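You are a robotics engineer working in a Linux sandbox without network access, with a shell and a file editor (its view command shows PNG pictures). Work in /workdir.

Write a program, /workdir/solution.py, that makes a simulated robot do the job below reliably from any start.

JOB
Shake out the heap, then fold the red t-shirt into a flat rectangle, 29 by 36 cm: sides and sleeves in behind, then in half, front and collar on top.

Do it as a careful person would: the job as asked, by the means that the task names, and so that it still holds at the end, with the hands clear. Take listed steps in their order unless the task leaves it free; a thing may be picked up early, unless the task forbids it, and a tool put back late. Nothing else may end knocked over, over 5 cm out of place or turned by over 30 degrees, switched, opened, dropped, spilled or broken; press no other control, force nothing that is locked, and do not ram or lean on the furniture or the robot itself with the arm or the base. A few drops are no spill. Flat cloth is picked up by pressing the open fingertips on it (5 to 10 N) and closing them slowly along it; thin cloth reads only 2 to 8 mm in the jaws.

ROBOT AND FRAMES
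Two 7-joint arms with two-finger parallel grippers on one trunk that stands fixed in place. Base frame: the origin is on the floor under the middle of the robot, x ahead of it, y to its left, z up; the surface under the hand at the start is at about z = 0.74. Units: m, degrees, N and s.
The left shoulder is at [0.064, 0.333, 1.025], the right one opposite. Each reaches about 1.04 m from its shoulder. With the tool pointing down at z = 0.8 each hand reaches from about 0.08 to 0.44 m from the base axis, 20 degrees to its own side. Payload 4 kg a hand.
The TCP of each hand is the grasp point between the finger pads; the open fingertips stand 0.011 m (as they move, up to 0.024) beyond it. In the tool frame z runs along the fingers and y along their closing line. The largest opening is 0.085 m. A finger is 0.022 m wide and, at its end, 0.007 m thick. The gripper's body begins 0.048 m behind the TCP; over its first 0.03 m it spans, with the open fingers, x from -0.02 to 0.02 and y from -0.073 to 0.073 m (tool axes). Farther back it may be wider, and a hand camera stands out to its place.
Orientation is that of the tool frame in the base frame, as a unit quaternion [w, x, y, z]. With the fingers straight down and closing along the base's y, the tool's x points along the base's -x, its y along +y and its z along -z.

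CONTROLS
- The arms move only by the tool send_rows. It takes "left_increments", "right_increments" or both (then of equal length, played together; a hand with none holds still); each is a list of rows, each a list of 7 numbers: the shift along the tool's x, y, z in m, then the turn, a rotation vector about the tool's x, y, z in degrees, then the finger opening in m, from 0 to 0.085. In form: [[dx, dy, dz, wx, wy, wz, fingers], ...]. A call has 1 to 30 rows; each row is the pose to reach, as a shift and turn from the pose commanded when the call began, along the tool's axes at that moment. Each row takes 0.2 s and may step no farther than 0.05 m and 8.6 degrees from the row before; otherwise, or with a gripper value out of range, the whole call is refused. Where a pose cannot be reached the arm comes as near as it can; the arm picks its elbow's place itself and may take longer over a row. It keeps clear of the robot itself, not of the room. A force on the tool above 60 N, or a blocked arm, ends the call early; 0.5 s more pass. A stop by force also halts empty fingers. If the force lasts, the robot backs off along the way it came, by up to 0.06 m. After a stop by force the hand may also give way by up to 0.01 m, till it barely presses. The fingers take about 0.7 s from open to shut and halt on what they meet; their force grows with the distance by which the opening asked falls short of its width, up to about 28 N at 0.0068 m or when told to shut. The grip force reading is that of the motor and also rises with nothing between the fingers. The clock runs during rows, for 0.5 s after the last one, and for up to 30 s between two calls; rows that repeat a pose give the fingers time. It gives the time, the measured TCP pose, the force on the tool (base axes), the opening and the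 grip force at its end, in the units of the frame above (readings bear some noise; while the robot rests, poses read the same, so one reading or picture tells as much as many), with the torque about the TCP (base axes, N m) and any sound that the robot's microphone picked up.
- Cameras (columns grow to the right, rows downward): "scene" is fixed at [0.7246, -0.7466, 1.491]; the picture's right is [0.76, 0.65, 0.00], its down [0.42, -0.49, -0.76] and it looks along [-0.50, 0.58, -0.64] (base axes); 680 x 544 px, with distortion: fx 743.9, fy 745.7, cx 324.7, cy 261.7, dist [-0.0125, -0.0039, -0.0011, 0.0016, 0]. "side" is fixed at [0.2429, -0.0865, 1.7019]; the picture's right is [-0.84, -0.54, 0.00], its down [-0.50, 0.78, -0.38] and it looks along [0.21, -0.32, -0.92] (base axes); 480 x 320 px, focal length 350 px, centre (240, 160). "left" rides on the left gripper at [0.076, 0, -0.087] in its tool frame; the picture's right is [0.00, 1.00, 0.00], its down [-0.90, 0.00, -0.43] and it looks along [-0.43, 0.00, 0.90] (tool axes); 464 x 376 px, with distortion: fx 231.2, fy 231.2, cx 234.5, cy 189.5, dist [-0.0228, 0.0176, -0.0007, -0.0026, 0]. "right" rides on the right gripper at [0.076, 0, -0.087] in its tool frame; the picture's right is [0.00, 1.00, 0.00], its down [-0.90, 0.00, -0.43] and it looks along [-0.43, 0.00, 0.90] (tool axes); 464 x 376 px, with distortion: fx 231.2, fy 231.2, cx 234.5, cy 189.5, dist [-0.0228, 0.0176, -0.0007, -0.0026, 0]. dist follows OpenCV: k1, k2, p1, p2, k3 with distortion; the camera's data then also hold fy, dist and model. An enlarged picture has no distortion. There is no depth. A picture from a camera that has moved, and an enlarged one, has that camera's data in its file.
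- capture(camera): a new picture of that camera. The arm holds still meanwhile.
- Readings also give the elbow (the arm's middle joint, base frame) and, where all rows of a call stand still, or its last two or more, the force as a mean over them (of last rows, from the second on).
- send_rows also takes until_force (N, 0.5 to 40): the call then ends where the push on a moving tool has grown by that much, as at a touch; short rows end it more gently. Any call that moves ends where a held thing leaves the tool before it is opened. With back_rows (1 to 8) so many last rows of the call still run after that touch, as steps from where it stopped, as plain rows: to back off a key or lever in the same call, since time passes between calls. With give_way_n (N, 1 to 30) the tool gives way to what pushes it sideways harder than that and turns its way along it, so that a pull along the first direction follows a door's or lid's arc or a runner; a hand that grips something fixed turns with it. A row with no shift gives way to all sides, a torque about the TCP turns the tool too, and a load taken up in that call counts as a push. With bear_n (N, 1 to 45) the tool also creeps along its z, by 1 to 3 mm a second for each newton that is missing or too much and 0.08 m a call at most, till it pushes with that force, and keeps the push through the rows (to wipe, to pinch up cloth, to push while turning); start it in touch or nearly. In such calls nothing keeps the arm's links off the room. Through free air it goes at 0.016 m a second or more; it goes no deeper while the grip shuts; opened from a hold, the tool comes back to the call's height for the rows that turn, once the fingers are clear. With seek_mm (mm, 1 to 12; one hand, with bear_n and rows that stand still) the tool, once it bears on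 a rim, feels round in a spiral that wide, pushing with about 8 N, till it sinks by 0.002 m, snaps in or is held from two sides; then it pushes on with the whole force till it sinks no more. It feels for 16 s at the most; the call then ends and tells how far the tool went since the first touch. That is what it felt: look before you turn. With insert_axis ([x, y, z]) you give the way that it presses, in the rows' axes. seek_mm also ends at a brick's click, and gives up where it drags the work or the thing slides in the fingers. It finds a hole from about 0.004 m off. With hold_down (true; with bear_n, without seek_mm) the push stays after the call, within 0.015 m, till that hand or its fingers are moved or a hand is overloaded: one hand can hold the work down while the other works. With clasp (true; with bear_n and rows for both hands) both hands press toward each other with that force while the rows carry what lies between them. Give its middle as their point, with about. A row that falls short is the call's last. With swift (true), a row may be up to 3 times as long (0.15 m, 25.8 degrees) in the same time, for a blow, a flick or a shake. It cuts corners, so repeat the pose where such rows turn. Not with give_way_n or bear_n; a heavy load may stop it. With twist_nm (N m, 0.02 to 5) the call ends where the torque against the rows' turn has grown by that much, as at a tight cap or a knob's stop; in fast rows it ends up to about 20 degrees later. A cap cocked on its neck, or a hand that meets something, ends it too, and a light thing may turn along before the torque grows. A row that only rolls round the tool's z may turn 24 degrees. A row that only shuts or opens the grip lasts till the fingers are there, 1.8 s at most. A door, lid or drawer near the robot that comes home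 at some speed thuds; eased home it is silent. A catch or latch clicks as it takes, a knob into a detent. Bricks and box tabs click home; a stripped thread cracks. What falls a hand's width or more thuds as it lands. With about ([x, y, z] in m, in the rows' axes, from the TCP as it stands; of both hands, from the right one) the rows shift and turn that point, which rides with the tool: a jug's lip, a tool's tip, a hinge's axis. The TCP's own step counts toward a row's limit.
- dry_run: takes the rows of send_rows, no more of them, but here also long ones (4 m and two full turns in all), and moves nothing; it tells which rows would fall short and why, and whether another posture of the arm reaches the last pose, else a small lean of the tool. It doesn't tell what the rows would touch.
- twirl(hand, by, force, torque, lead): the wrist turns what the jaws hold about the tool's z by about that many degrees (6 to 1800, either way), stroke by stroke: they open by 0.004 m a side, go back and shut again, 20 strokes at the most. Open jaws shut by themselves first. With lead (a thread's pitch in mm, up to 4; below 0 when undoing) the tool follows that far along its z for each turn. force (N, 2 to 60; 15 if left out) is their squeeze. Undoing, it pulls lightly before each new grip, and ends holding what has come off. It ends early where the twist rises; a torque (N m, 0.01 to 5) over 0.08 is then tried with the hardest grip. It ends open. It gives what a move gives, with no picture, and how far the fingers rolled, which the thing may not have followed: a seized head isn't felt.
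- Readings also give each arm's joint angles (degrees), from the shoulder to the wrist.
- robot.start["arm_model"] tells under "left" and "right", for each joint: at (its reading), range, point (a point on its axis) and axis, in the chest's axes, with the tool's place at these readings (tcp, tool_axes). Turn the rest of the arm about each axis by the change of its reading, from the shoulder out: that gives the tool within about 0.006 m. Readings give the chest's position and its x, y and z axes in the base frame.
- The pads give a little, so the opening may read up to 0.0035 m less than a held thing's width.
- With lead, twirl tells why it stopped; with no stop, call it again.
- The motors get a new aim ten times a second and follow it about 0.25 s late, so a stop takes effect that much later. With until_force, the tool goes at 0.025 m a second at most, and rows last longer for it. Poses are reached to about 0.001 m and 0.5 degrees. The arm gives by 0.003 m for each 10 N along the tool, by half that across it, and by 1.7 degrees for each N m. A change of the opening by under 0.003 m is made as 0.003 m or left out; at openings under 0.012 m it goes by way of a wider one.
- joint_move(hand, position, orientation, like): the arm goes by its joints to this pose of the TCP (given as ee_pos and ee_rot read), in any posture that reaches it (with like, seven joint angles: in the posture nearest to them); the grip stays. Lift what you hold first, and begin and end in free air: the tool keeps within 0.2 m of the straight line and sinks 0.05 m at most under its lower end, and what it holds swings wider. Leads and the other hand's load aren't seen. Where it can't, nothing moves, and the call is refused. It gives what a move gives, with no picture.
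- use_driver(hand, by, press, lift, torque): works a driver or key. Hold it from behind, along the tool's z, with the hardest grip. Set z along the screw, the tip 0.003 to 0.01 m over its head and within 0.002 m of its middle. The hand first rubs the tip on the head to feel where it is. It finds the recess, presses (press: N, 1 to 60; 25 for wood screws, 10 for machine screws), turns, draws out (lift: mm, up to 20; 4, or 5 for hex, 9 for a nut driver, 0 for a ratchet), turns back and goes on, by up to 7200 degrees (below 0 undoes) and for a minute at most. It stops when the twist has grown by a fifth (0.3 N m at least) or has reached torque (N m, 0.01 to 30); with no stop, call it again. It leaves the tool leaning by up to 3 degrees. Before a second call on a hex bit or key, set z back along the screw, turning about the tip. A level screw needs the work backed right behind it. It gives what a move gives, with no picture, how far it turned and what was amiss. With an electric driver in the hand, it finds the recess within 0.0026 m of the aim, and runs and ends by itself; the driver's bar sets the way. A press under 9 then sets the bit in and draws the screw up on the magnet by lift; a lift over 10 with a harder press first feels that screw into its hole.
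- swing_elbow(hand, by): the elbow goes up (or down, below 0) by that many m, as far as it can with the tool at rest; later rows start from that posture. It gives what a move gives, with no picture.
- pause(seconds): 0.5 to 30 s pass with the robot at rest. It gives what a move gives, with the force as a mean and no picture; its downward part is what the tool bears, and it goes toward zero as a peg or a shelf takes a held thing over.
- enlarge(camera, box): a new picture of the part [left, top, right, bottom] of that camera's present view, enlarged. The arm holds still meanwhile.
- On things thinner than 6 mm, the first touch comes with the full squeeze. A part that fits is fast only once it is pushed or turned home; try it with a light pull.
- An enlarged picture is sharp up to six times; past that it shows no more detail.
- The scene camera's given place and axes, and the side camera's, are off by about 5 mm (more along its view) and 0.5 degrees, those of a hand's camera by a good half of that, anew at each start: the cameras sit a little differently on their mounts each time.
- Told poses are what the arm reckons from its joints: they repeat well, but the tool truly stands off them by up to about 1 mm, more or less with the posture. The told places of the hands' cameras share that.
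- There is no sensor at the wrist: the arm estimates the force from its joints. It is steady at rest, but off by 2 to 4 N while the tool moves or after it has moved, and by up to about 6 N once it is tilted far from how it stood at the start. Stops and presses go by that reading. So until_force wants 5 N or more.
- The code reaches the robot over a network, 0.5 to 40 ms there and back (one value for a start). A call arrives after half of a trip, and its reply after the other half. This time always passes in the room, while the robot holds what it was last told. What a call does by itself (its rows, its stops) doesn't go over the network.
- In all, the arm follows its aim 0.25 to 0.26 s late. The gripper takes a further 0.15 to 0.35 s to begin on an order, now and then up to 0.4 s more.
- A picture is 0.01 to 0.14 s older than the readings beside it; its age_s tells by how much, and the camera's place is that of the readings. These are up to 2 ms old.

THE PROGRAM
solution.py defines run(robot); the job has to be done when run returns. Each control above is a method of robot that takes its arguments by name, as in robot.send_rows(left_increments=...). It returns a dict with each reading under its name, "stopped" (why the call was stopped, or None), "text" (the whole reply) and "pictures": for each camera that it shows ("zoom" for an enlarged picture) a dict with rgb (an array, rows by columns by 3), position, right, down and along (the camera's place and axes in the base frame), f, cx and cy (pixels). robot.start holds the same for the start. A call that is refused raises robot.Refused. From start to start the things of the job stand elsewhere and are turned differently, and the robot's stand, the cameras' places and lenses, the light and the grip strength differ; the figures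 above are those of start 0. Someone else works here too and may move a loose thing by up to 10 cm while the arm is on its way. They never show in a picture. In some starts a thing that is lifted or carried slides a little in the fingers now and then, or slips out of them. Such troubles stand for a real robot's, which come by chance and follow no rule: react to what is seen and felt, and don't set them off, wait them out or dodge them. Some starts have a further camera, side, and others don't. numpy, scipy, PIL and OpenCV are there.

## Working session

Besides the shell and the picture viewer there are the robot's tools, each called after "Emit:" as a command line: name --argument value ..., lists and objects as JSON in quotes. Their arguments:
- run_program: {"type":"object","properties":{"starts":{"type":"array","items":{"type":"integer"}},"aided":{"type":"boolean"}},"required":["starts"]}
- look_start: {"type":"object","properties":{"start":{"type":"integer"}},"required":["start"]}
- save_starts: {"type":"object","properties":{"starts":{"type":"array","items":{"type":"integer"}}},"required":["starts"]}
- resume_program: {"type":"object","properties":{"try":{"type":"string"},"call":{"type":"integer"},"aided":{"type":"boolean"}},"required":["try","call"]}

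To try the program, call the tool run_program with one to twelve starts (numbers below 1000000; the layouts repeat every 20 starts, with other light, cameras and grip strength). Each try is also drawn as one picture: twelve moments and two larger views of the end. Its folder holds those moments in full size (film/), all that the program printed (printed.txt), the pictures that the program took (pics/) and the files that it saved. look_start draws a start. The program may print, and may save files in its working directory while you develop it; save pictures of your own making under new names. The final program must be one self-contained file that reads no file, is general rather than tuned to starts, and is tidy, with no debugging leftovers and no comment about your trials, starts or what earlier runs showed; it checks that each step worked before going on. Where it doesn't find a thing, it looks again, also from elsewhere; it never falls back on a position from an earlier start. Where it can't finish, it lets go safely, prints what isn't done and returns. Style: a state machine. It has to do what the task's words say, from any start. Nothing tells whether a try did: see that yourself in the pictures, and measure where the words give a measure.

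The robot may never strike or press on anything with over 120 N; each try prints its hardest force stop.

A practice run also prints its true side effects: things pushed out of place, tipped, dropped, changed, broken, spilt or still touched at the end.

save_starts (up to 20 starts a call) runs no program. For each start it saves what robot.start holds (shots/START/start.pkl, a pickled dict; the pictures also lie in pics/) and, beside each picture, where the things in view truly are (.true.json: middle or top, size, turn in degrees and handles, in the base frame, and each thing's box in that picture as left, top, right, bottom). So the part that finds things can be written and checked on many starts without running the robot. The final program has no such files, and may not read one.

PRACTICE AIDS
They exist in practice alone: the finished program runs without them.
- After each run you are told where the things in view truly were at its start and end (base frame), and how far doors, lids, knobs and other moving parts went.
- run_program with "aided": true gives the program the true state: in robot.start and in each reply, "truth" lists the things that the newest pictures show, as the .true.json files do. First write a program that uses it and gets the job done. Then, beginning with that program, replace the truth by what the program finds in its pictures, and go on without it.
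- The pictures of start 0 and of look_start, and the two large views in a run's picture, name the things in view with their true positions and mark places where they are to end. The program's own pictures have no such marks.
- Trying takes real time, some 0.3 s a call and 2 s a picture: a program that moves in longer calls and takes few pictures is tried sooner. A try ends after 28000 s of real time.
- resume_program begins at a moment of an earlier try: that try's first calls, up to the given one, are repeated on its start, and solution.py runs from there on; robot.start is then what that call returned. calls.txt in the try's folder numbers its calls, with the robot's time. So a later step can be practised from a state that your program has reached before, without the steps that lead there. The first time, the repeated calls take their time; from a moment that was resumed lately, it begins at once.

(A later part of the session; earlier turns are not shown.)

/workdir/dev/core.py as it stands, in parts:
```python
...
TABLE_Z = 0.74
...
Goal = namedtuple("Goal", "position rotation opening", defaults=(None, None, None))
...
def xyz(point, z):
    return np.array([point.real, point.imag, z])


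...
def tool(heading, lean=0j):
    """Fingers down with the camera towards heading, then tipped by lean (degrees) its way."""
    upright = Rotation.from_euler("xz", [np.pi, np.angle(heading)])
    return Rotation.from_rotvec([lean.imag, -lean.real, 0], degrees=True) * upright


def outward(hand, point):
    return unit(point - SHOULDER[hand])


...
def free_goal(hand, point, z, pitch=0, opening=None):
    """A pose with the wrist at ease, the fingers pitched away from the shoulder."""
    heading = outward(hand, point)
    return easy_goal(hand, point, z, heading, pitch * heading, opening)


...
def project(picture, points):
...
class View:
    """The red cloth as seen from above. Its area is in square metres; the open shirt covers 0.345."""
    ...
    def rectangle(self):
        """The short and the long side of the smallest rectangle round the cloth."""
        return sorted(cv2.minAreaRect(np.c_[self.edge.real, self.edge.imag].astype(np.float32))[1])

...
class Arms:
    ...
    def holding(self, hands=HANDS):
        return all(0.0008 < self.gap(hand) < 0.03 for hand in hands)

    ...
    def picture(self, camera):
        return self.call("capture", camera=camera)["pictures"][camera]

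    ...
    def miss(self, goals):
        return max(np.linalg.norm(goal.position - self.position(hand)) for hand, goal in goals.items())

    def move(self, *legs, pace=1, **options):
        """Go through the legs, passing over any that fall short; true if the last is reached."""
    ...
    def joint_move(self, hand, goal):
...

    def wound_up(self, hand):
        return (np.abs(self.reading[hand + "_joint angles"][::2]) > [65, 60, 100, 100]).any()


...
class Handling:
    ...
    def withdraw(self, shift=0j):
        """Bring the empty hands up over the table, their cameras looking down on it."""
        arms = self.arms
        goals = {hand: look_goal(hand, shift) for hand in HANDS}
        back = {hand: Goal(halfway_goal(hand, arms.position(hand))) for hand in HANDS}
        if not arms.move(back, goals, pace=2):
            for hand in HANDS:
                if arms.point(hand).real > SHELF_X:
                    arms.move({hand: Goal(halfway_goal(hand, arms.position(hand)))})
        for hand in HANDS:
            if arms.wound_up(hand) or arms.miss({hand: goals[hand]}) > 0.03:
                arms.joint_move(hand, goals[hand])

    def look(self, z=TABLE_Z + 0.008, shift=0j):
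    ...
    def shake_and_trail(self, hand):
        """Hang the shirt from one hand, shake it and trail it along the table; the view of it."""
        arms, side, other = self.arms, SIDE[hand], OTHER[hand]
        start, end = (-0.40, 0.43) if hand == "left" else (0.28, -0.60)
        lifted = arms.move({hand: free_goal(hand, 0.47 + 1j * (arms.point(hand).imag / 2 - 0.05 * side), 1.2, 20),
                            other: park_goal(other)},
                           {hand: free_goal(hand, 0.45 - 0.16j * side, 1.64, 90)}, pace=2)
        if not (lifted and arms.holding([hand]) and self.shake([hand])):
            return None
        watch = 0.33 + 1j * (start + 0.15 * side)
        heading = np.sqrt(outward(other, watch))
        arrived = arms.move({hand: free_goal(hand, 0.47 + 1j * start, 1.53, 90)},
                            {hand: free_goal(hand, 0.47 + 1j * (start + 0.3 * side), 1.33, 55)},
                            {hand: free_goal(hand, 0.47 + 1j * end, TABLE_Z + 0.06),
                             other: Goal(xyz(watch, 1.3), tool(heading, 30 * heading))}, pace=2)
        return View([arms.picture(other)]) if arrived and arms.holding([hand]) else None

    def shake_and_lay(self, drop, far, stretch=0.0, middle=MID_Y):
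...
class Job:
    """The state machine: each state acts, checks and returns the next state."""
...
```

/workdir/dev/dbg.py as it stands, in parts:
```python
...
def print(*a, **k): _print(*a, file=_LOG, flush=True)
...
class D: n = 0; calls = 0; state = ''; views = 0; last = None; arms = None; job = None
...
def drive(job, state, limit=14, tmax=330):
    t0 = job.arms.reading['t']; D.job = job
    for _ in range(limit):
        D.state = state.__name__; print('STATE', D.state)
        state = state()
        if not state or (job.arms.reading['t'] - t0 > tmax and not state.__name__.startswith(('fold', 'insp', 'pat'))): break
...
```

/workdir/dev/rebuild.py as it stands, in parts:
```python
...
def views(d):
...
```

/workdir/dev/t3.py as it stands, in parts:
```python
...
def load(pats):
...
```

```bash
cd /workdir && python3 - <<'E'
s=open('dev/core.py').read()
def rep(a,b):
    global s
    assert s.count(a)==1,a
    s=s.replace(a,b)
rep('''    def wound_up(self, hand):
        return (np.abs(self.reading[hand + "_joint angles"][::2]) > [65, 60, 100, 100]).any()
''','''    def unwind(self, hand, goal):
        """Take the goal anew, in an easy posture, if the arm is wound up or has not got there."""
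        wound_up = (np.abs(self.reading[hand + "_joint angles"][::2]) > [45, 47, 100, 100]).any()
        if wound_up or self.miss({hand: goal}) > 0.03:
            self.joint_move(hand, goal)
''')
rep('''            if arms.wound_up(hand) or arms.miss({hand: goals[hand]}) > 0.03:
                arms.joint_move(hand, goals[hand])
''','''            arms.unwind(hand, goals[hand])
''')
rep('''        watch = 0.33 + 1j * (start + 0.15 * side)
        heading = np.sqrt(outward(other, watch))
        arrived = arms.move({hand: free_goal(hand, 0.47 + 1j * start, 1.53, 90)},
                            {hand: free_goal(hand, 0.47 + 1j * (start + 0.3 * side), 1.33, 55)},
                            {hand: free_goal(hand, 0.47 + 1j * end, TABLE_Z + 0.06),
                             other: Goal(xyz(watch, 1.3), tool(heading, 30 * heading))}, pace=2)
        return View([arms.picture(other)]) if arrived and arms.holding([hand]) else None
''','''        post = 0.33 + 1j * (start + 0.15 * side)
        heading = np.sqrt(outward(other, post))
        watch = Goal(xyz(post, 1.3), tool(heading, 30 * heading))
        arrived = arms.move({hand: free_goal(hand, 0.47 + 1j * start, 1.53, 90)},
                            {hand: free_goal(hand, 0.47 + 1j * (start + 0.3 * side), 1.33, 55)},
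                            {hand: free_goal(hand, 0.47 + 1j * end, TABLE_Z + 0.06), other: watch}, pace=2)
        if not (arrived and arms.holding([hand])):
            return None
        arms.unwind(other, watch)
        return View([arms.picture(other)])
''')
open('dev/core.py','w').write(s)
E
diff dev/core_024.py dev/core.py; grep -n "def run" -A12 runs/025_start105/solution.py | tail -16
cat > dev/x2.py <<'E'
def run(robot):
    job = Job(robot); arms = job.arms; D.arms = arms
    print('q', arms.reading['right_joint angles'])
    job.holder = 'left'; job.passes = 1
    real = job.hands.shake_and_trail
    def once(hand):
        job.hands.shake_and_trail = real
        post = 0.33 - 0.25j; heading = np.sqrt(outward('right', post))
        arms.unwind('right', Goal(xyz(post, 1.3), tool(heading, 30 * heading)))
        return View([arms.picture('right')])
    job.hands.shake_and_trail = once
    drive(job, job.shake_out, 4, 800)
E
cat dev/core.py dev/dbg.py dev/x2.py > solution.py; python3 -c "import ast;ast.parse(open('/workdir/solution.py').read())"
```

```text
448,449c448,452
<     def wound_up(self, hand):
<         return (np.abs(self.reading[hand + "_joint angles"][::2]) > [65, 60, 100, 100]).any()
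---
>     def unwind(self, hand, goal):
>         """Take the goal anew, in an easy posture, if the arm is wound up or has not got there."""
>         wound_up = (np.abs(self.reading[hand + "_joint angles"][::2]) > [45, 47, 100, 100]).any()
>         if wound_up or self.miss({hand: goal}) > 0.03:
>             self.joint_move(hand, goal)
501,502c504
<             if arms.wound_up(hand) or arms.miss({hand: goals[hand]}) > 0.03:
<                 arms.joint_move(hand, goals[hand])
---
>             arms.unwind(hand, goals[hand])
576,577c578,580
<         watch = 0.33 + 1j * (start + 0.15 * side)
<         heading = np.sqrt(outward(other, watch))
---
>         post = 0.33 + 1j * (start + 0.15 * side)
>         heading = np.sqrt(outward(other, post))
>         watch = Goal(xyz(post, 1.3), tool(heading, 30 * heading))
580,582c583,587
<                             {hand: free_goal(hand, 0.47 + 1j * end, TABLE_Z + 0.06),
<                              other: Goal(xyz(watch, 1.3), tool(heading, 30 * heading))}, pace=2)
<         return View([arms.picture(other)]) if arrived and arms.holding([hand]) else None
---
>                             {hand: free_goal(hand, 0.47 + 1j * end, TABLE_Z + 0.06), other: watch}, pace=2)
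>         if not (arrived and arms.holding([hand])):
>             return None
>         arms.unwind(other, watch)
>         return View([arms.picture(other)])
935-            state = job.recover if faults < 6 else job.give_up
936-    print(job.report)
937-
938-
939-# ================================================================ DEV ONLY
--
1013:def run(robot):
1014-    job = Job(robot); D.arms = job.arms
1015-    job.holder, job.passes, job.heaps, job.surveys = 'left', 3, 2, 1
1016-    real = job.hands.shake_and_trail
1017-    def once(hand):
1018-        job.hands.shake_and_trail = real
1019-        return View([robot.start['pictures']['right']])
1020-    job.hands.shake_and_trail = once
1021-    print(robot.start['text'][:600])
1022-    drive(job, job.shake_out, 20, 50)
```

Emit:
resume_program --try "024_start105" --call 72

```text
start 105: the program ran to its end; ended at 272 s after 24 calls; force stops 0; side effects: none; picture: runs/027_start105/film.png
truly, at the start (base frame, m): red work t-shirt middle [0.456, -0.173, 0.79], its own corners (two of the hem, then the upper outer ends) [[0.547, -0.215, 0.742], [0.515, -0.195, 0.742], [0.55, -0.086, 0.76], [0.538, -0.129, 0.743]], the middle of its top edge [0.399, -0.175, 0.829], 12% lying open
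truly, at the end (base frame, m): red work t-shirt middle [0.611, -0.022, 0.745], its own corners (two of the hem, then the upper outer ends) [[0.751, -0.45, 0.742], [0.54, -0.108, 0.741], [0.783, 0.333, 0.746], [0.303, -0.154, 0.75]], the middle of its top edge [0.434, 0.197, 0.742], 68% lying open
```

```bash
cd /workdir && cut -c1-230 runs/027_start105/log.txt; cp dev/core.py solution.py; cp dev/core.py dev/core_028.py; python3 -m pyflakes solution.py 2>/dev/null; awk 'length>120' solution.py | wc -l; ls /tmp/w 2>/dev/null | head -3; sed -n 1,30p dev/t5.py
```

```text
q [115.6, 32.2, 160.5, 82.9, -35.8, 104.9, 37.9]
STATE shake_out
#1 unwind/jo0 10.1s r91 t211.4 |r [ 0.33 -0.25  1.3 ] F[0,-2,2] o85.3 q[-7,-22,-13,82,-6,89,0]
   VIEW 1 call 2 area 0.099 rect [0.228 0.658] fill 0.66 collar 0.98 up 176 face False hem False
#3 pinch/se8 3.4s r34 t214.8 |r [ 0.474 -0.188  0.77 ] F[0,-1,0] o45.1 q[7,42,-17,107,21,34,-96]
#4 pinch/se4 3.3s r31 t218.1 |r [ 0.475 -0.188  0.766] F[-1,-2,7] o4.3 q[8,42,-17,107,21,34,-96]
#5 release/se1 2.1s r17 t220.2 |l [0.47  0.427 0.798] F[0,0,1] o34.8 q[-1,36,18,111,-18,36,17]
#6 release/se4 1.3s r11 t221.5 |l [0.47  0.427 0.859] F[0,-1,1] o34.8 q[1,30,20,108,-14,46,13]
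STATE shake_out
#7 shake_and_trail/se12 3.4s r27 t224.9 |l [0.25  0.68  1.199] F[-1,-1,2] o85.3 q[-12,-6,44,86,6,78,-6] |r [0.45  0.158 1.637] F[-2,-2,-1] o4.1 q[23,15,-54,39,37,43,-15]
#8 shake/se6 2.7s r16 t227.6 |r [0.448 0.158 1.636] F[-2,-2,-2] o4.1 q[34,11,-29,40,19,40,-8]
#9 shake_and_trail/se16 4.5s r52 t232.1 |l [0.33  0.131 1.301] F[-1,-1,2] o85.3 q[12,-14,-24,76,3,87,-17] |r [ 0.464 -0.599  0.799] F[0,0,0] o4.1 q[-19,42,23,98,-22,45,19]
   VIEW 2 call 10 area 0.107 rect [0.192 0.765] fill 0.73 collar 1.11 up -173 face False hem False
#11 pinch/se9 3.8s r37 t235.9 |l [0.426 0.12  0.771] F[-1,-1,1] o45.1 q[21,40,-12,111,15,31,65]
#12 pinch/se4 6.1s r60 t242.0 |l [0.427 0.12  0.766] F[-1,-1,6] o5.7 q[21,40,-12,111,16,30,65]
STATE lay_by_tips
#13 shake_and_lay/se5 2.8s r30 t244.8 |l [0.499 0.339 0.999] F[1,-2,-1] o3.5 q[-11,15,-12,99,4,57,87] |r [ 0.499 -0.38   0.999] F[0,0,1] o4.1 q[45,30,79,101,-36,68,-47]
#14 shake_and_lay/sw0 1.8s r14 t246.6 |r [ 0.499 -0.381  0.999] F[0,-1,1] o4.1 q[29,18,48,100,-18,60,-65]
#15 shake_and_lay/se4 1.5s r16 t248.1 |l [0.469 0.34  1.34 ] F[0,-2,2] o3.5 q[-12,-23,-3,98,-11,46,101] |r [ 0.469 -0.38   1.342] F[0,-2,-1] o4.1 q[32,-26,22,97,20,48,-101]
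#16 shake_and_lay/se1 2.0s r15 t250.1 |l [0.47  0.375 1.339] F[-1,-3,2] o3.5 q[-8,-22,5,98,-14,46,107] |r [ 0.47  -0.416  1.34 ] F[-1,1,0] o4.1 q[34,-28,29,97,18,48,-95]
#17 shake/se6 2.7s r30 t252.8 |l [0.468 0.374 1.339] F[0,-4,2] o3.5 q[-1,-22,8,98,-9,46,103] |r [ 0.47  -0.416  1.34 ] F[-1,0,-1] o4.1 q[41,-30,30,96,25,50,-101]
#18 shake_and_lay/se17 6.1s r60 t258.9 |l [0.754 0.377 0.783] F[0,-3,1] o3.2 q[-2,68,9,38,-9,74,97] |r [ 0.754 -0.415  0.781] F[0,1,0] o4.1 q[160,-74,133,37,46,79,-96]
#19 release/se1 2.1s r14 t261.0 |l [0.753 0.378 0.782] F[-1,-2,1] o35.1 q[-2,68,9,38,-9,74,97] |r [ 0.753 -0.414  0.782] F[-1,-1,1] o34.8 q[160,-74,133,38,46,79,-96]
#20 release/se4 1.4s r2 t262.4 |l [0.753 0.378 0.842] F[0,-1,-1] o35.1 q[-2,66,9,32,-8,82,96] |r [ 0.753 -0.415  0.841] F[-1,-1,0] o34.8 q[161,-71,132,32,45,86,-94]
STATE survey
#21 withdraw/se10 4.2s r4 t266.6 |l [0.36 0.14 1.38] F[-1,-1,3] o85.3 q[31,-2,-16,52,18,105,-30] |r [ 0.361 -0.178  1.381] F[0,-1,1] o85.3 q[113,-12,45,56,37,111,-39]
#22 unwind/jo0 5.6s r10 t272.2 |r [ 0.36 -0.18  1.38] F[0,-2,1] o85.3 q[7,-6,-25,55,10,103,-20]
   VIEW 3 call 24 area 0.228 rect [0.477 0.77 ] fill 0.62 collar 0.37 up 136 face True hem False
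0
snap_001_left_survey.pkl
snap_002_right_survey.pkl
snap_003_right_shake_out.pkl
import sys; sys.path.insert(0,'/workdir/dev')
from fake import *
for run in sys.argv[1:]:
    m=load()
    fs=sorted(glob.glob(f'/workdir/runs/{run}/snap_*.pkl')); z=[i for i,f in enumerate(fs) if 'zoom' in f][0]; fs=fs[:z-1]; fs+=fs[-2:]
    r=Fake([pickle.load(open(f,'rb'))['pic'] for f in fs])
    j=m.Job(r); m.drive(j,j.begin,40,900); print(j.report)
```

View /workdir/runs/027_start105/film.png

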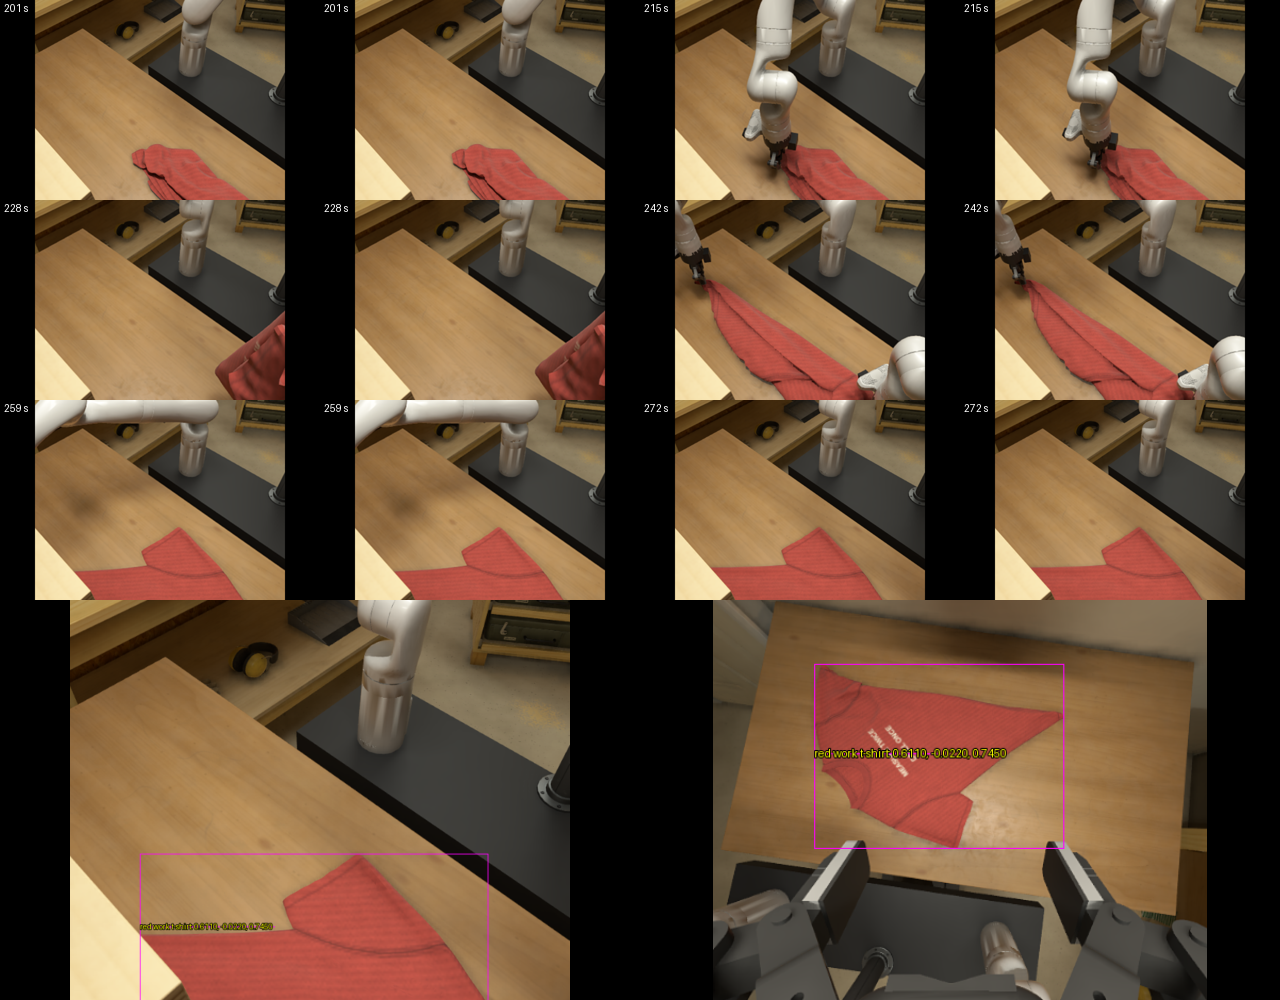

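Emit:
run_program --starts '[112,113,114,115,116,117,118,119,120,121,122,123]' --aided false

```text
start 112: the program ran to its end; ended at 277 s after 113 calls; force stops 0; side effects: none; picture: runs/028_start112/film.png
truly, at the start (base frame, m): red work t-shirt middle [0.445, -0.15, 0.782], its own corners (two of the hem, then the upper outer ends) [[0.333, -0.159, 0.743], [0.462, -0.127, 0.741], [0.352, -0.274, 0.741], [0.373, -0.088, 0.741]], the middle of its top edge [0.57, -0.181, 0.743], 13% lying open
truly, at the end (base frame, m): red work t-shirt middle [0.599, -0.189, 0.75], its own corners (two of the hem, then the upper outer ends) [[0.664, -0.323, 0.749], [0.537, -0.304, 0.749], [0.643, -0.23, 0.745], [0.53, -0.255, 0.754]], the middle of its top edge [0.611, -0.38, 0.742], 30% lying open
The shirt is shaken out and folded to 28.6 by 36.4 cm.

start 113: the program ran to its end; ended at 261 s after 112 calls; force stops 0; side effects: none; picture: runs/028_start113/film.png
truly, at the start (base frame, m): red work t-shirt middle [0.445, -0.15, 0.782], its own corners (two of the hem, then the upper outer ends) [[0.333, -0.159, 0.743], [0.462, -0.127, 0.741], [0.352, -0.273, 0.741], [0.373, -0.088, 0.741]], the middle of its top edge [0.571, -0.181, 0.743], 13% lying open
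truly, at the end (base frame, m): red work t-shirt middle [0.607, -0.174, 0.751], its own corners (two of the hem, then the upper outer ends) [[0.644, -0.319, 0.747], [0.576, -0.296, 0.751], [0.646, -0.208, 0.745], [0.554, -0.23, 0.754]], the middle of its top edge [0.613, -0.364, 0.742], 29% lying open
The shirt is shaken out and folded to 28.3 by 36.3 cm.

start 114: the program ran to its end; ended at 280 s after 113 calls; force stops 0; side effects: none; picture: runs/028_start114/film.png
truly, at the start (base frame, m): red work t-shirt middle [0.445, -0.15, 0.782], its own corners (two of the hem, then the upper outer ends) [[0.333, -0.159, 0.743], [0.462, -0.127, 0.741], [0.352, -0.273, 0.741], [0.373, -0.088, 0.741]], the middle of its top edge [0.571, -0.181, 0.743], 13% lying open
truly, at the end (base frame, m): red work t-shirt middle [0.606, -0.171, 0.751], its own corners (two of the hem, then the upper outer ends) [[0.662, -0.325, 0.745], [0.562, -0.304, 0.75], [0.613, -0.17, 0.756], [0.559, -0.224, 0.759]], the middle of its top edge [0.605, -0.359, 0.742], 29% lying open
The shirt is shaken out and folded to 28.9 by 35.4 cm.

start 115: the program ran to its end; ended at 600 s after 236 calls; force stops 0; side effects: none; picture: runs/028_start115/film.png
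truly, at the start (base frame, m): red work t-shirt middle [0.456, -0.174, 0.79], its own corners (two of the hem, then the upper outer ends) [[0.547, -0.215, 0.742], [0.515, -0.195, 0.742], [0.55, -0.086, 0.76], [0.538, -0.129, 0.743]], the middle of its top edge [0.399, -0.175, 0.829], 12% lying open
truly, at the end (base frame, m): red work t-shirt middle [0.618, -0.178, 0.752], its own corners (two of the hem, then the upper outer ends) [[0.675, -0.333, 0.748], [0.552, -0.308, 0.748], [0.64, -0.154, 0.748], [0.587, -0.231, 0.747]], the middle of its top edge [0.593, -0.359, 0.742], 29% lying open
The shirt is shaken out and folded to 29.7 by 34.5 cm.

start 116: the program ran to its end; ended at 340 s after 137 calls; force stops 0; side effects: none; picture: runs/028_start116/film.png
truly, at the start (base frame, m): red work t-shirt middle [0.465, -0.189, 0.782], its own corners (two of the hem, then the upper outer ends) [[0.577, -0.18, 0.743], [0.448, -0.212, 0.741], [0.558, -0.066, 0.741], [0.537, -0.252, 0.741]], the middle of its top edge [0.34, -0.158, 0.743], 13% lying open
truly, at the end (base frame, m): red work t-shirt middle [0.598, -0.176, 0.75], its own corners (two of the hem, then the upper outer ends) [[0.663, -0.331, 0.757], [0.524, -0.332, 0.752], [0.643, -0.199, 0.745], [0.523, -0.222, 0.758]], the middle of its top edge [0.588, -0.353, 0.742], 29% lying open
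The shirt is shaken out and folded to 29.3 by 35.2 cm.

start 117: the program ran to its end; ended at 650 s after 251 calls; force stops 0; side effects: none; picture: runs/028_start117/film.png
truly, at the start (base frame, m): red work t-shirt middle [0.465, -0.189, 0.782], its own corners (two of the hem, then the upper outer ends) [[0.577, -0.18, 0.743], [0.448, -0.212, 0.741], [0.558, -0.066, 0.741], [0.537, -0.252, 0.741]], the middle of its top edge [0.34, -0.158, 0.743], 13% lying open
truly, at the end (base frame, m): red work t-shirt middle [0.623, -0.183, 0.75], its own corners (two of the hem, then the upper outer ends) [[0.676, -0.319, 0.751], [0.585, -0.313, 0.749], [0.681, -0.235, 0.749], [0.57, -0.245, 0.754]], the middle of its top edge [0.63, -0.365, 0.742], 29% lying open
The shirt is shaken out and folded to 28.9 by 35.6 cm.

start 118: the program ran to its end; ended at 488 s after 191 calls; force stops 0; side effects: none; picture: runs/028_start118/film.png
truly, at the start (base frame, m): red work t-shirt middle [0.465, -0.189, 0.782], its own corners (two of the hem, then the upper outer ends) [[0.577, -0.18, 0.743], [0.448, -0.212, 0.741], [0.558, -0.066, 0.741], [0.537, -0.252, 0.741]], the middle of its top edge [0.34, -0.158, 0.743], 13% lying open
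truly, at the end (base frame, m): red work t-shirt middle [0.593, -0.173, 0.751], its own corners (two of the hem, then the upper outer ends) [[0.695, -0.325, 0.751], [0.541, -0.281, 0.745], [0.626, -0.233, 0.745], [0.543, -0.215, 0.75]], the middle of its top edge [0.613, -0.359, 0.742], 30% lying open
The shirt is shaken out and folded to 29.2 by 35.9 cm.

start 119: the program ran to its end; ended at 438 s after 167 calls; force stops 0; side effects: none; picture: runs/028_start119/film.png
truly, at the start (base frame, m): red work t-shirt middle [0.456, -0.173, 0.79], its own corners (two of the hem, then the upper outer ends) [[0.547, -0.215, 0.742], [0.515, -0.195, 0.742], [0.55, -0.086, 0.76], [0.538, -0.129, 0.743]], the middle of its top edge [0.399, -0.175, 0.829], 12% lying open
truly, at the end (base frame, m): red work t-shirt middle [0.606, -0.194, 0.75], its own corners (two of the hem, then the upper outer ends) [[0.672, -0.327, 0.749], [0.55, -0.306, 0.75], [0.663, -0.253, 0.748], [0.555, -0.257, 0.758]], the middle of its top edge [0.615, -0.381, 0.742], 30% lying open
The shirt is shaken out and folded to 29.1 by 36.0 cm.

start 120: the program ran to its end; ended at 486 s after 189 calls; force stops 0; side effects: none; picture: runs/028_start120/film.png
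truly, at the start (base frame, m): red work t-shirt middle [0.445, -0.25, 0.782], its own corners (two of the hem, then the upper outer ends) [[0.333, -0.259, 0.743], [0.462, -0.227, 0.741], [0.352, -0.374, 0.741], [0.373, -0.188, 0.741]], the middle of its top edge [0.57, -0.281, 0.743], 13% lying open
truly, at the end (base frame, m): red work t-shirt middle [0.61, -0.19, 0.75], its own corners (two of the hem, then the upper outer ends) [[0.647, -0.307, 0.746], [0.528, -0.304, 0.75], [0.645, -0.223, 0.745], [0.556, -0.272, 0.754]], the middle of its top edge [0.598, -0.381, 0.742], 30% lying open
The shirt is shaken out and folded to 29.2 by 36.3 cm.

start 121: the program ran to its end; ended at 539 s after 210 calls; force stops 0; side effects: none; picture: runs/028_start121/film.png
truly, at the start (base frame, m): red work t-shirt middle [0.454, -0.166, 0.79], its own corners (two of the hem, then the upper outer ends) [[0.363, -0.124, 0.742], [0.395, -0.145, 0.742], [0.36, -0.253, 0.76], [0.372, -0.211, 0.743]], the middle of its top edge [0.511, -0.164, 0.829], 11% lying open
truly, at the end (base frame, m): red work t-shirt middle [0.612, -0.185, 0.751], its own corners (two of the hem, then the upper outer ends) [[0.665, -0.325, 0.746], [0.542, -0.306, 0.751], [0.661, -0.246, 0.748], [0.551, -0.249, 0.759]], the middle of its top edge [0.611, -0.366, 0.742], 28% lying open
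The shirt is shaken out and folded to 29.0 by 35.8 cm.

start 122: the program ran to its end; ended at 271 s after 110 calls; force stops 0; side effects: none; picture: runs/028_start122/film.png
truly, at the start (base frame, m): red work t-shirt middle [0.445, -0.15, 0.782], its own corners (two of the hem, then the upper outer ends) [[0.333, -0.159, 0.743], [0.462, -0.127, 0.741], [0.352, -0.273, 0.741], [0.373, -0.088, 0.741]], the middle of its top edge [0.571, -0.181, 0.743], 13% lying open
truly, at the end (base frame, m): red work t-shirt middle [0.606, -0.169, 0.751], its own corners (two of the hem, then the upper outer ends) [[0.657, -0.312, 0.75], [0.518, -0.292, 0.754], [0.64, -0.223, 0.745], [0.557, -0.214, 0.76]], the middle of its top edge [0.631, -0.353, 0.743], 29% lying open
The shirt is shaken out and folded to 29.6 by 35.7 cm.

start 123: the program ran to its end; ended at 365 s after 142 calls; force stops 0; side effects: none; picture: runs/028_start123/film.png
truly, at the start (base frame, m): red work t-shirt middle [0.454, -0.166, 0.79], its own corners (two of the hem, then the upper outer ends) [[0.363, -0.125, 0.742], [0.395, -0.145, 0.742], [0.36, -0.254, 0.76], [0.372, -0.211, 0.743]], the middle of its top edge [0.511, -0.165, 0.829], 11% lying open
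truly, at the end (base frame, m): red work t-shirt middle [0.612, -0.188, 0.751], its own corners (two of the hem, then the upper outer ends) [[0.661, -0.329, 0.751], [0.545, -0.302, 0.751], [0.655, -0.229, 0.748], [0.555, -0.245, 0.762]], the middle of its top edge [0.612, -0.374, 0.742], 29% lying open
The shirt is shaken out and folded to 28.7 by 35.9 cm.
```

```bash
cd /workdir && cat dev/rebuild.py | head -40; ls runs/028_start112/pics | tail -6; ls runs/028_start112/film; cat > /tmp/ends.py <<'E'
import sys,glob,json,cv2,numpy as np,importlib.util
spec=importlib.util.spec_from_file_location('m','/workdir/dev/core_028.py'); m=importlib.util.module_from_spec(spec); spec.loader.exec_module(m)
print(json.load(open(sorted(glob.glob('/workdir/runs/028_start112/pics/*.json'))[-1])))
E
python3 /tmp/ends.py
```

```text
import sys,glob,json,cv2,numpy as np
sys.path.insert(0,'/workdir/dev')
import core as m
def views(d):
    fs=[f for f in sorted(glob.glob(d+'/pics/*.png')) if '/000_' not in f]; out=[]; i=0
    def pic(f):
        p=json.load(open(f[:-3]+'json')); p={k:(np.array(v) if isinstance(v,list) else v) for k,v in p.items()}; p['rgb']=cv2.imread(f)[...,::-1].copy(); return p
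    num=lambda f:int(f.split('/')[-1].split('_')[0])
    while i<len(fs):
        n=2 if i+1<len(fs) and num(fs[i+1])==num(fs[i])+1 else 1
        out.append([pic(f) for f in fs[i:i+n]]); i+=n
    calls=[l.split() for l in open(d+'/calls.txt')]
    at=[c for j,c in enumerate(calls) if c[3]=='capture' and (j+1==len(calls) or calls[j+1][3]!='capture')]
    return list(zip(at,out))
if __name__=='__main__':
    ims=[]; w=int(sys.argv[2])
    for d in sorted(glob.glob(sys.argv[1])):
      for c,ps in views(d)[slice(*map(int,sys.argv[3:5])) if len(sys.argv)>3 else slice(None)]:
        v=m.View(ps); im=v.image[20:470,20:720,::-1].copy(); im=cv2.resize(im,(w,w*450//700),interpolation=cv2.INTER_AREA)
        cv2.putText(im,f'{d[-3:]} #{c[0]} t{c[1]} a{v.area:.3f}'+(f' c{m.Shirt(v).misfit:.2f}' if v.area>.15 and len(ps)>1 else ''),(3,14),0,0.45,(255,255,255),1,cv2.LINE_AA); ims.append(im)
    per=2000//w; ims+=[np.zeros_like(ims[0])]*(-len(ims)%per)
    cv2.imwrite('/workdir/view/a.jpg',np.vstack([np.hstack(ims[i:i+per]) for i in range(0,len(ims),per)]))
121_right.json
121_right.png
142_left.json
142_left.png
143_right.json
143_right.png
00_0s.png
01_24s.png
02_43s.png
03_57s.png
04_77s.png
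05_95s.png
06_116s.png
07_142s.png
08_170s.png
09_196s.png
10_239s.png
11_277s.png
{'position': [0.3852, -0.1753, 1.4934], 'right': [0.1367, -0.9906, -0.0007], 'down': [-0.9879, -0.1362, -0.0748], 'along': [0.074, 0.0109, -0.9972], 'f': 231.2, 'cx': 234.5, 'cy': 189.5, 'fy': 231.2, 'dist': [-0.0228, 0.0176, -0.0007, -0.0026, 0], 'model': 'radial', 'age_s': 0.093}
```

```bash
cd /workdir && cat > /tmp/ends.py <<'E'
import sys; sys.path.insert(0,'/workdir/dev')
import glob,cv2,numpy as np
import core as m
from rebuild import views
ims=[]
for d in sorted(glob.glob('/workdir/runs/028_*')):
    c,ps=views(d)[-1]
    v=m.View(ps,m.TABLE_Z+0.02); mid=v.cloth.mean(); w,l=v.rectangle()
    g=np.linspace(0.25,-0.25,450); P=mid+g[:,None]+1j*g[None,:]
    pts=np.dstack([P.real,P.imag,np.full(P.shape,0.76)])
    p=ps[-1]; u,vv=m.project(p,pts); im=cv2.remap(p['rgb'],u,vv,cv2.INTER_CUBIC)[...,::-1].copy()
    cv2.putText(im,f'{d[-3:]} {w*100:.1f}x{l*100:.1f} fill {v.area/w/l:.2f}',(5,18),0,0.6,(255,255,255),2,cv2.LINE_AA); ims.append(im)
cv2.imwrite('/workdir/view/a.jpg',np.vstack([np.hstack(ims[i:i+4]) for i in range(0,12,4)]))
ims=[cv2.resize(cv2.imread(d+'/film.png')[600:1000,0:640],(600,375)) for d in sorted(glob.glob('/workdir/runs/028_*'))]
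cv2.imwrite('/workdir/view/b.jpg',np.vstack([np.hstack(ims[i:i+3]) for i in range(0,12,3)]))
E
python3 /tmp/ends.py
```

```text
(no output)
```

View /workdir/view/a.jpg

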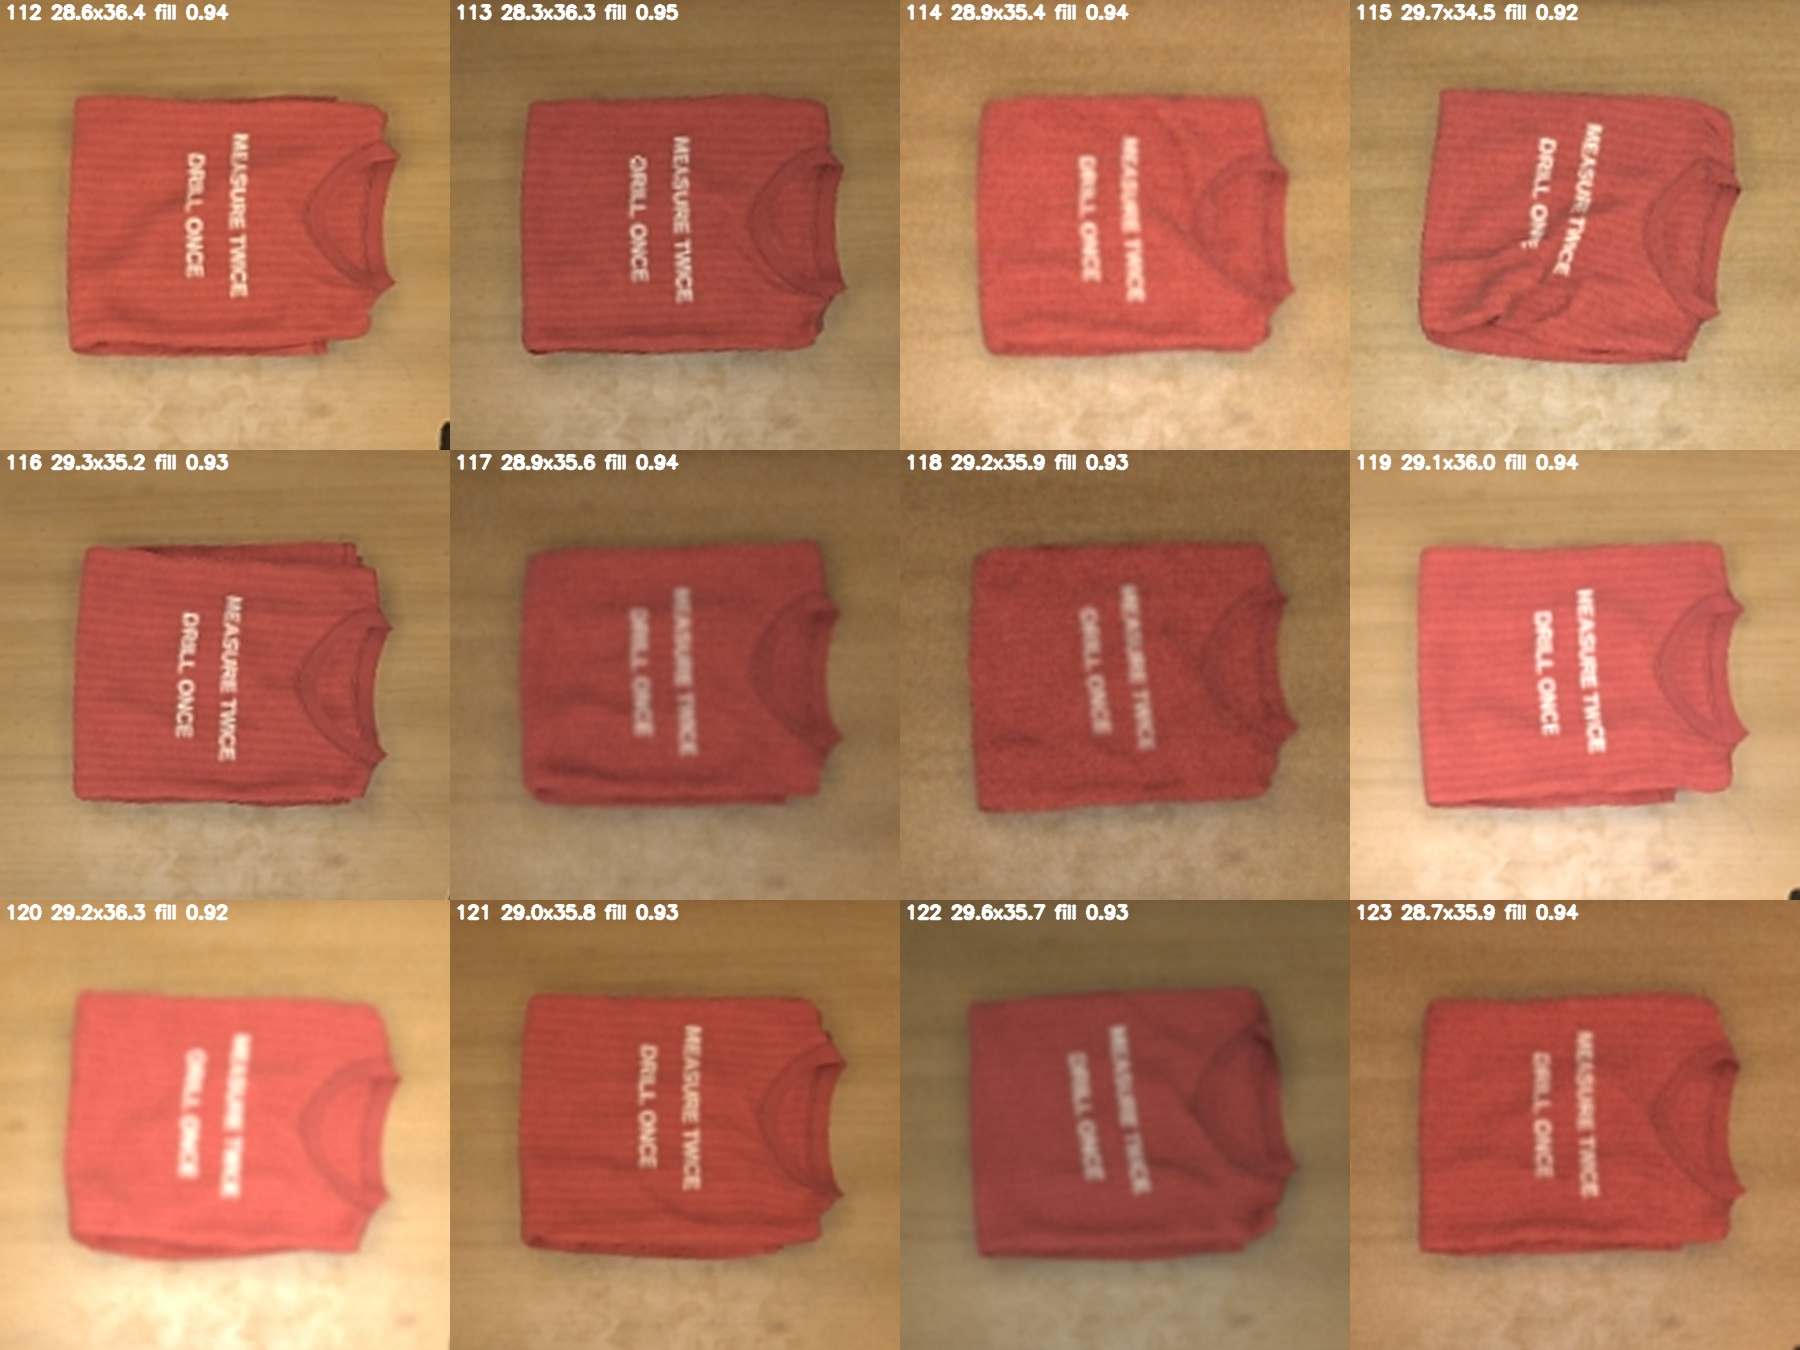

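View /workdir/view/b.jpg

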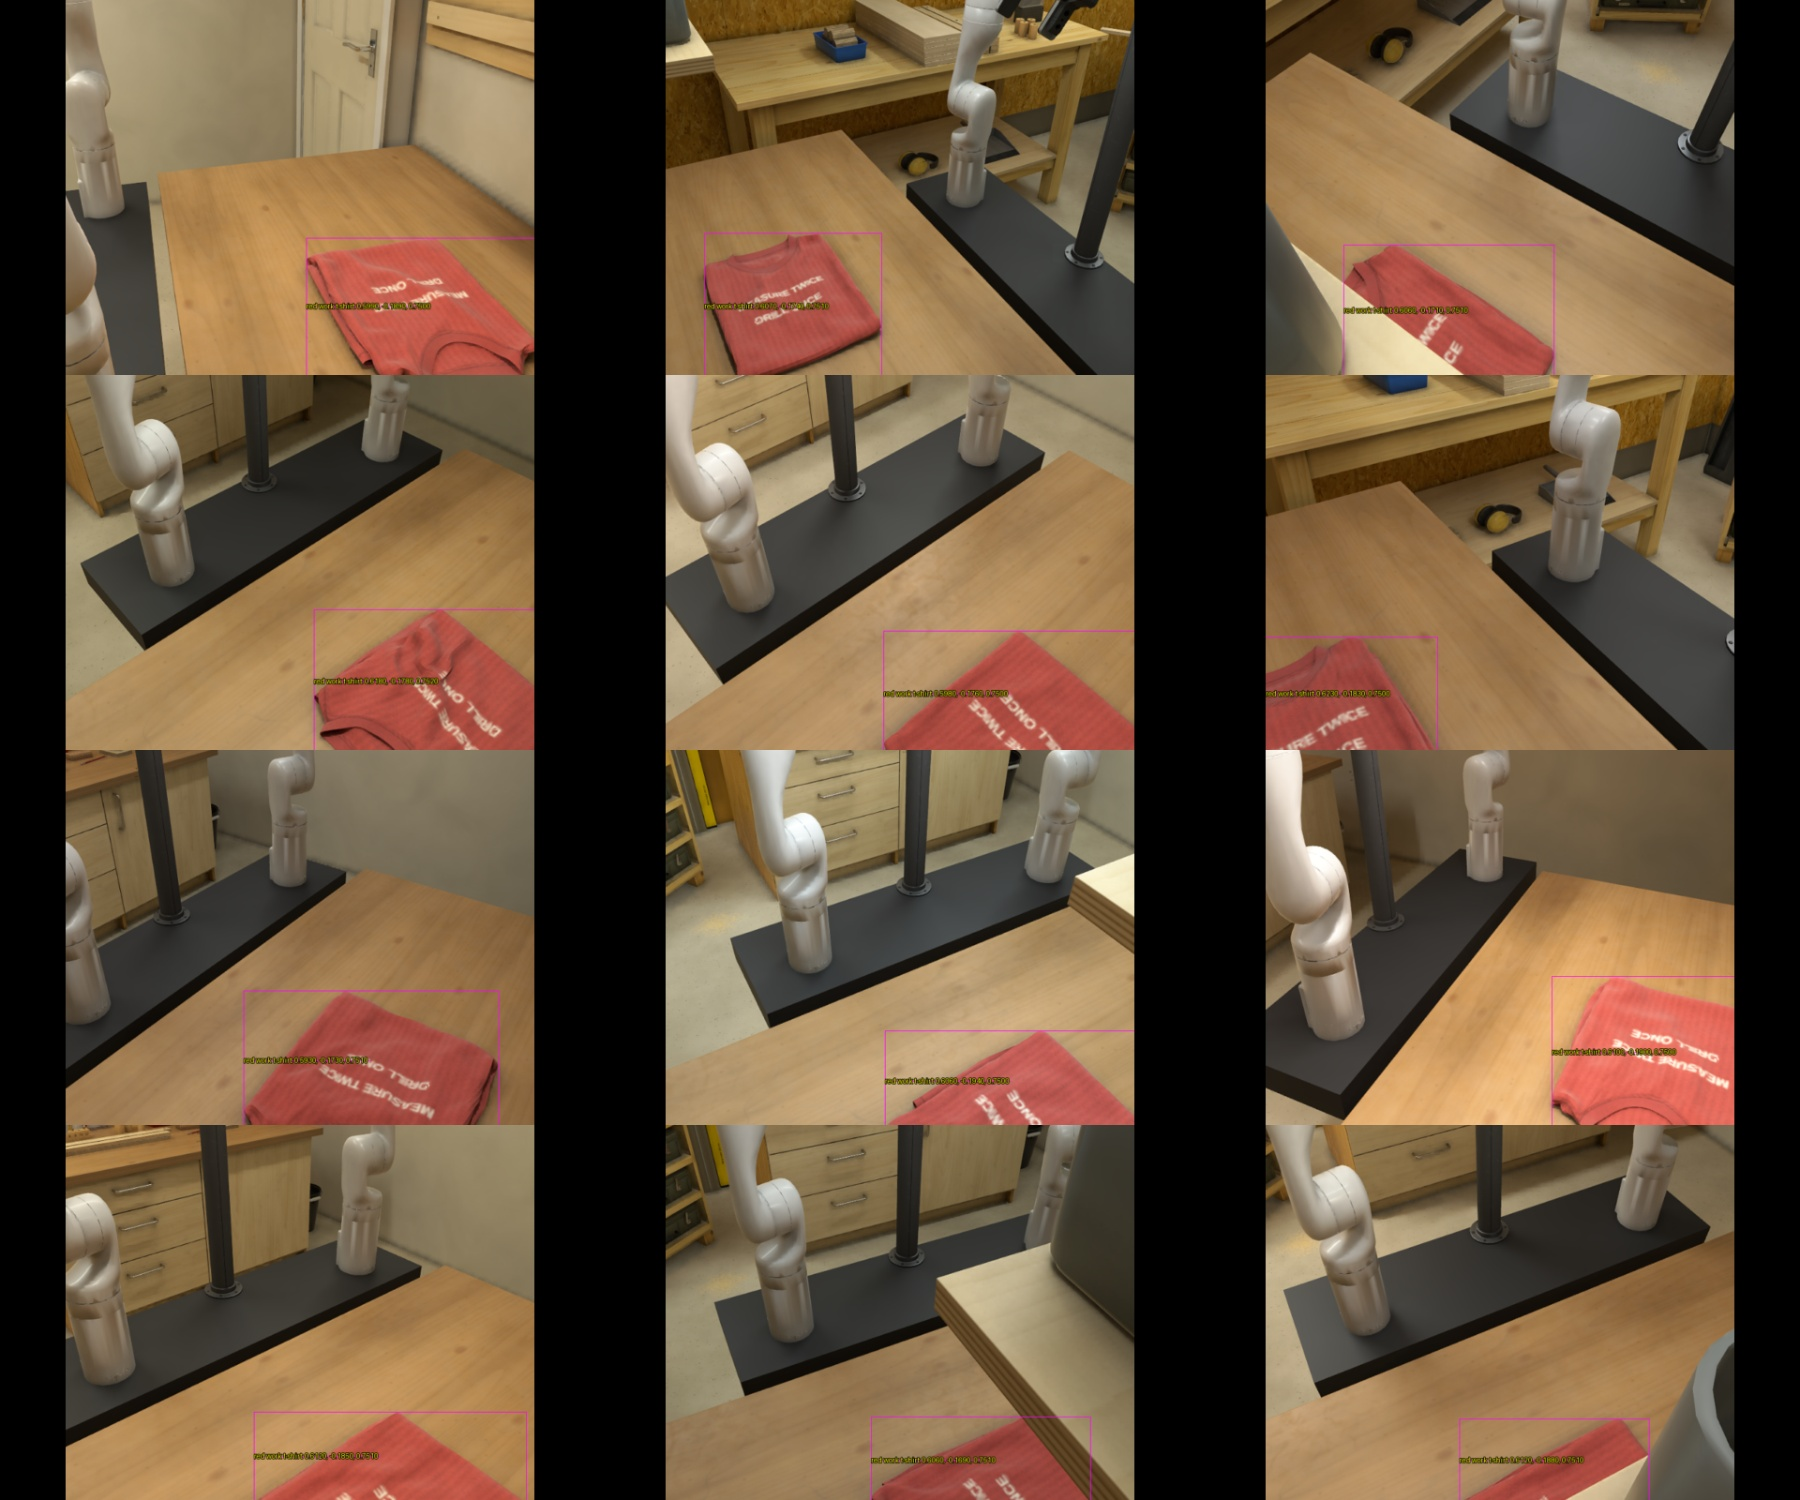

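```bash
cd /workdir && python3 dev/rebuild.py 'runs/028_start11[578]' 200 && cp view/a.jpg view/c.jpg && python3 dev/rebuild.py 'runs/028_start1[12][0139]' 200 && cmp solution.py dev/core_028.py && cmp solution.py runs/028_start123/solution.py && echo same
```

```text
same
```

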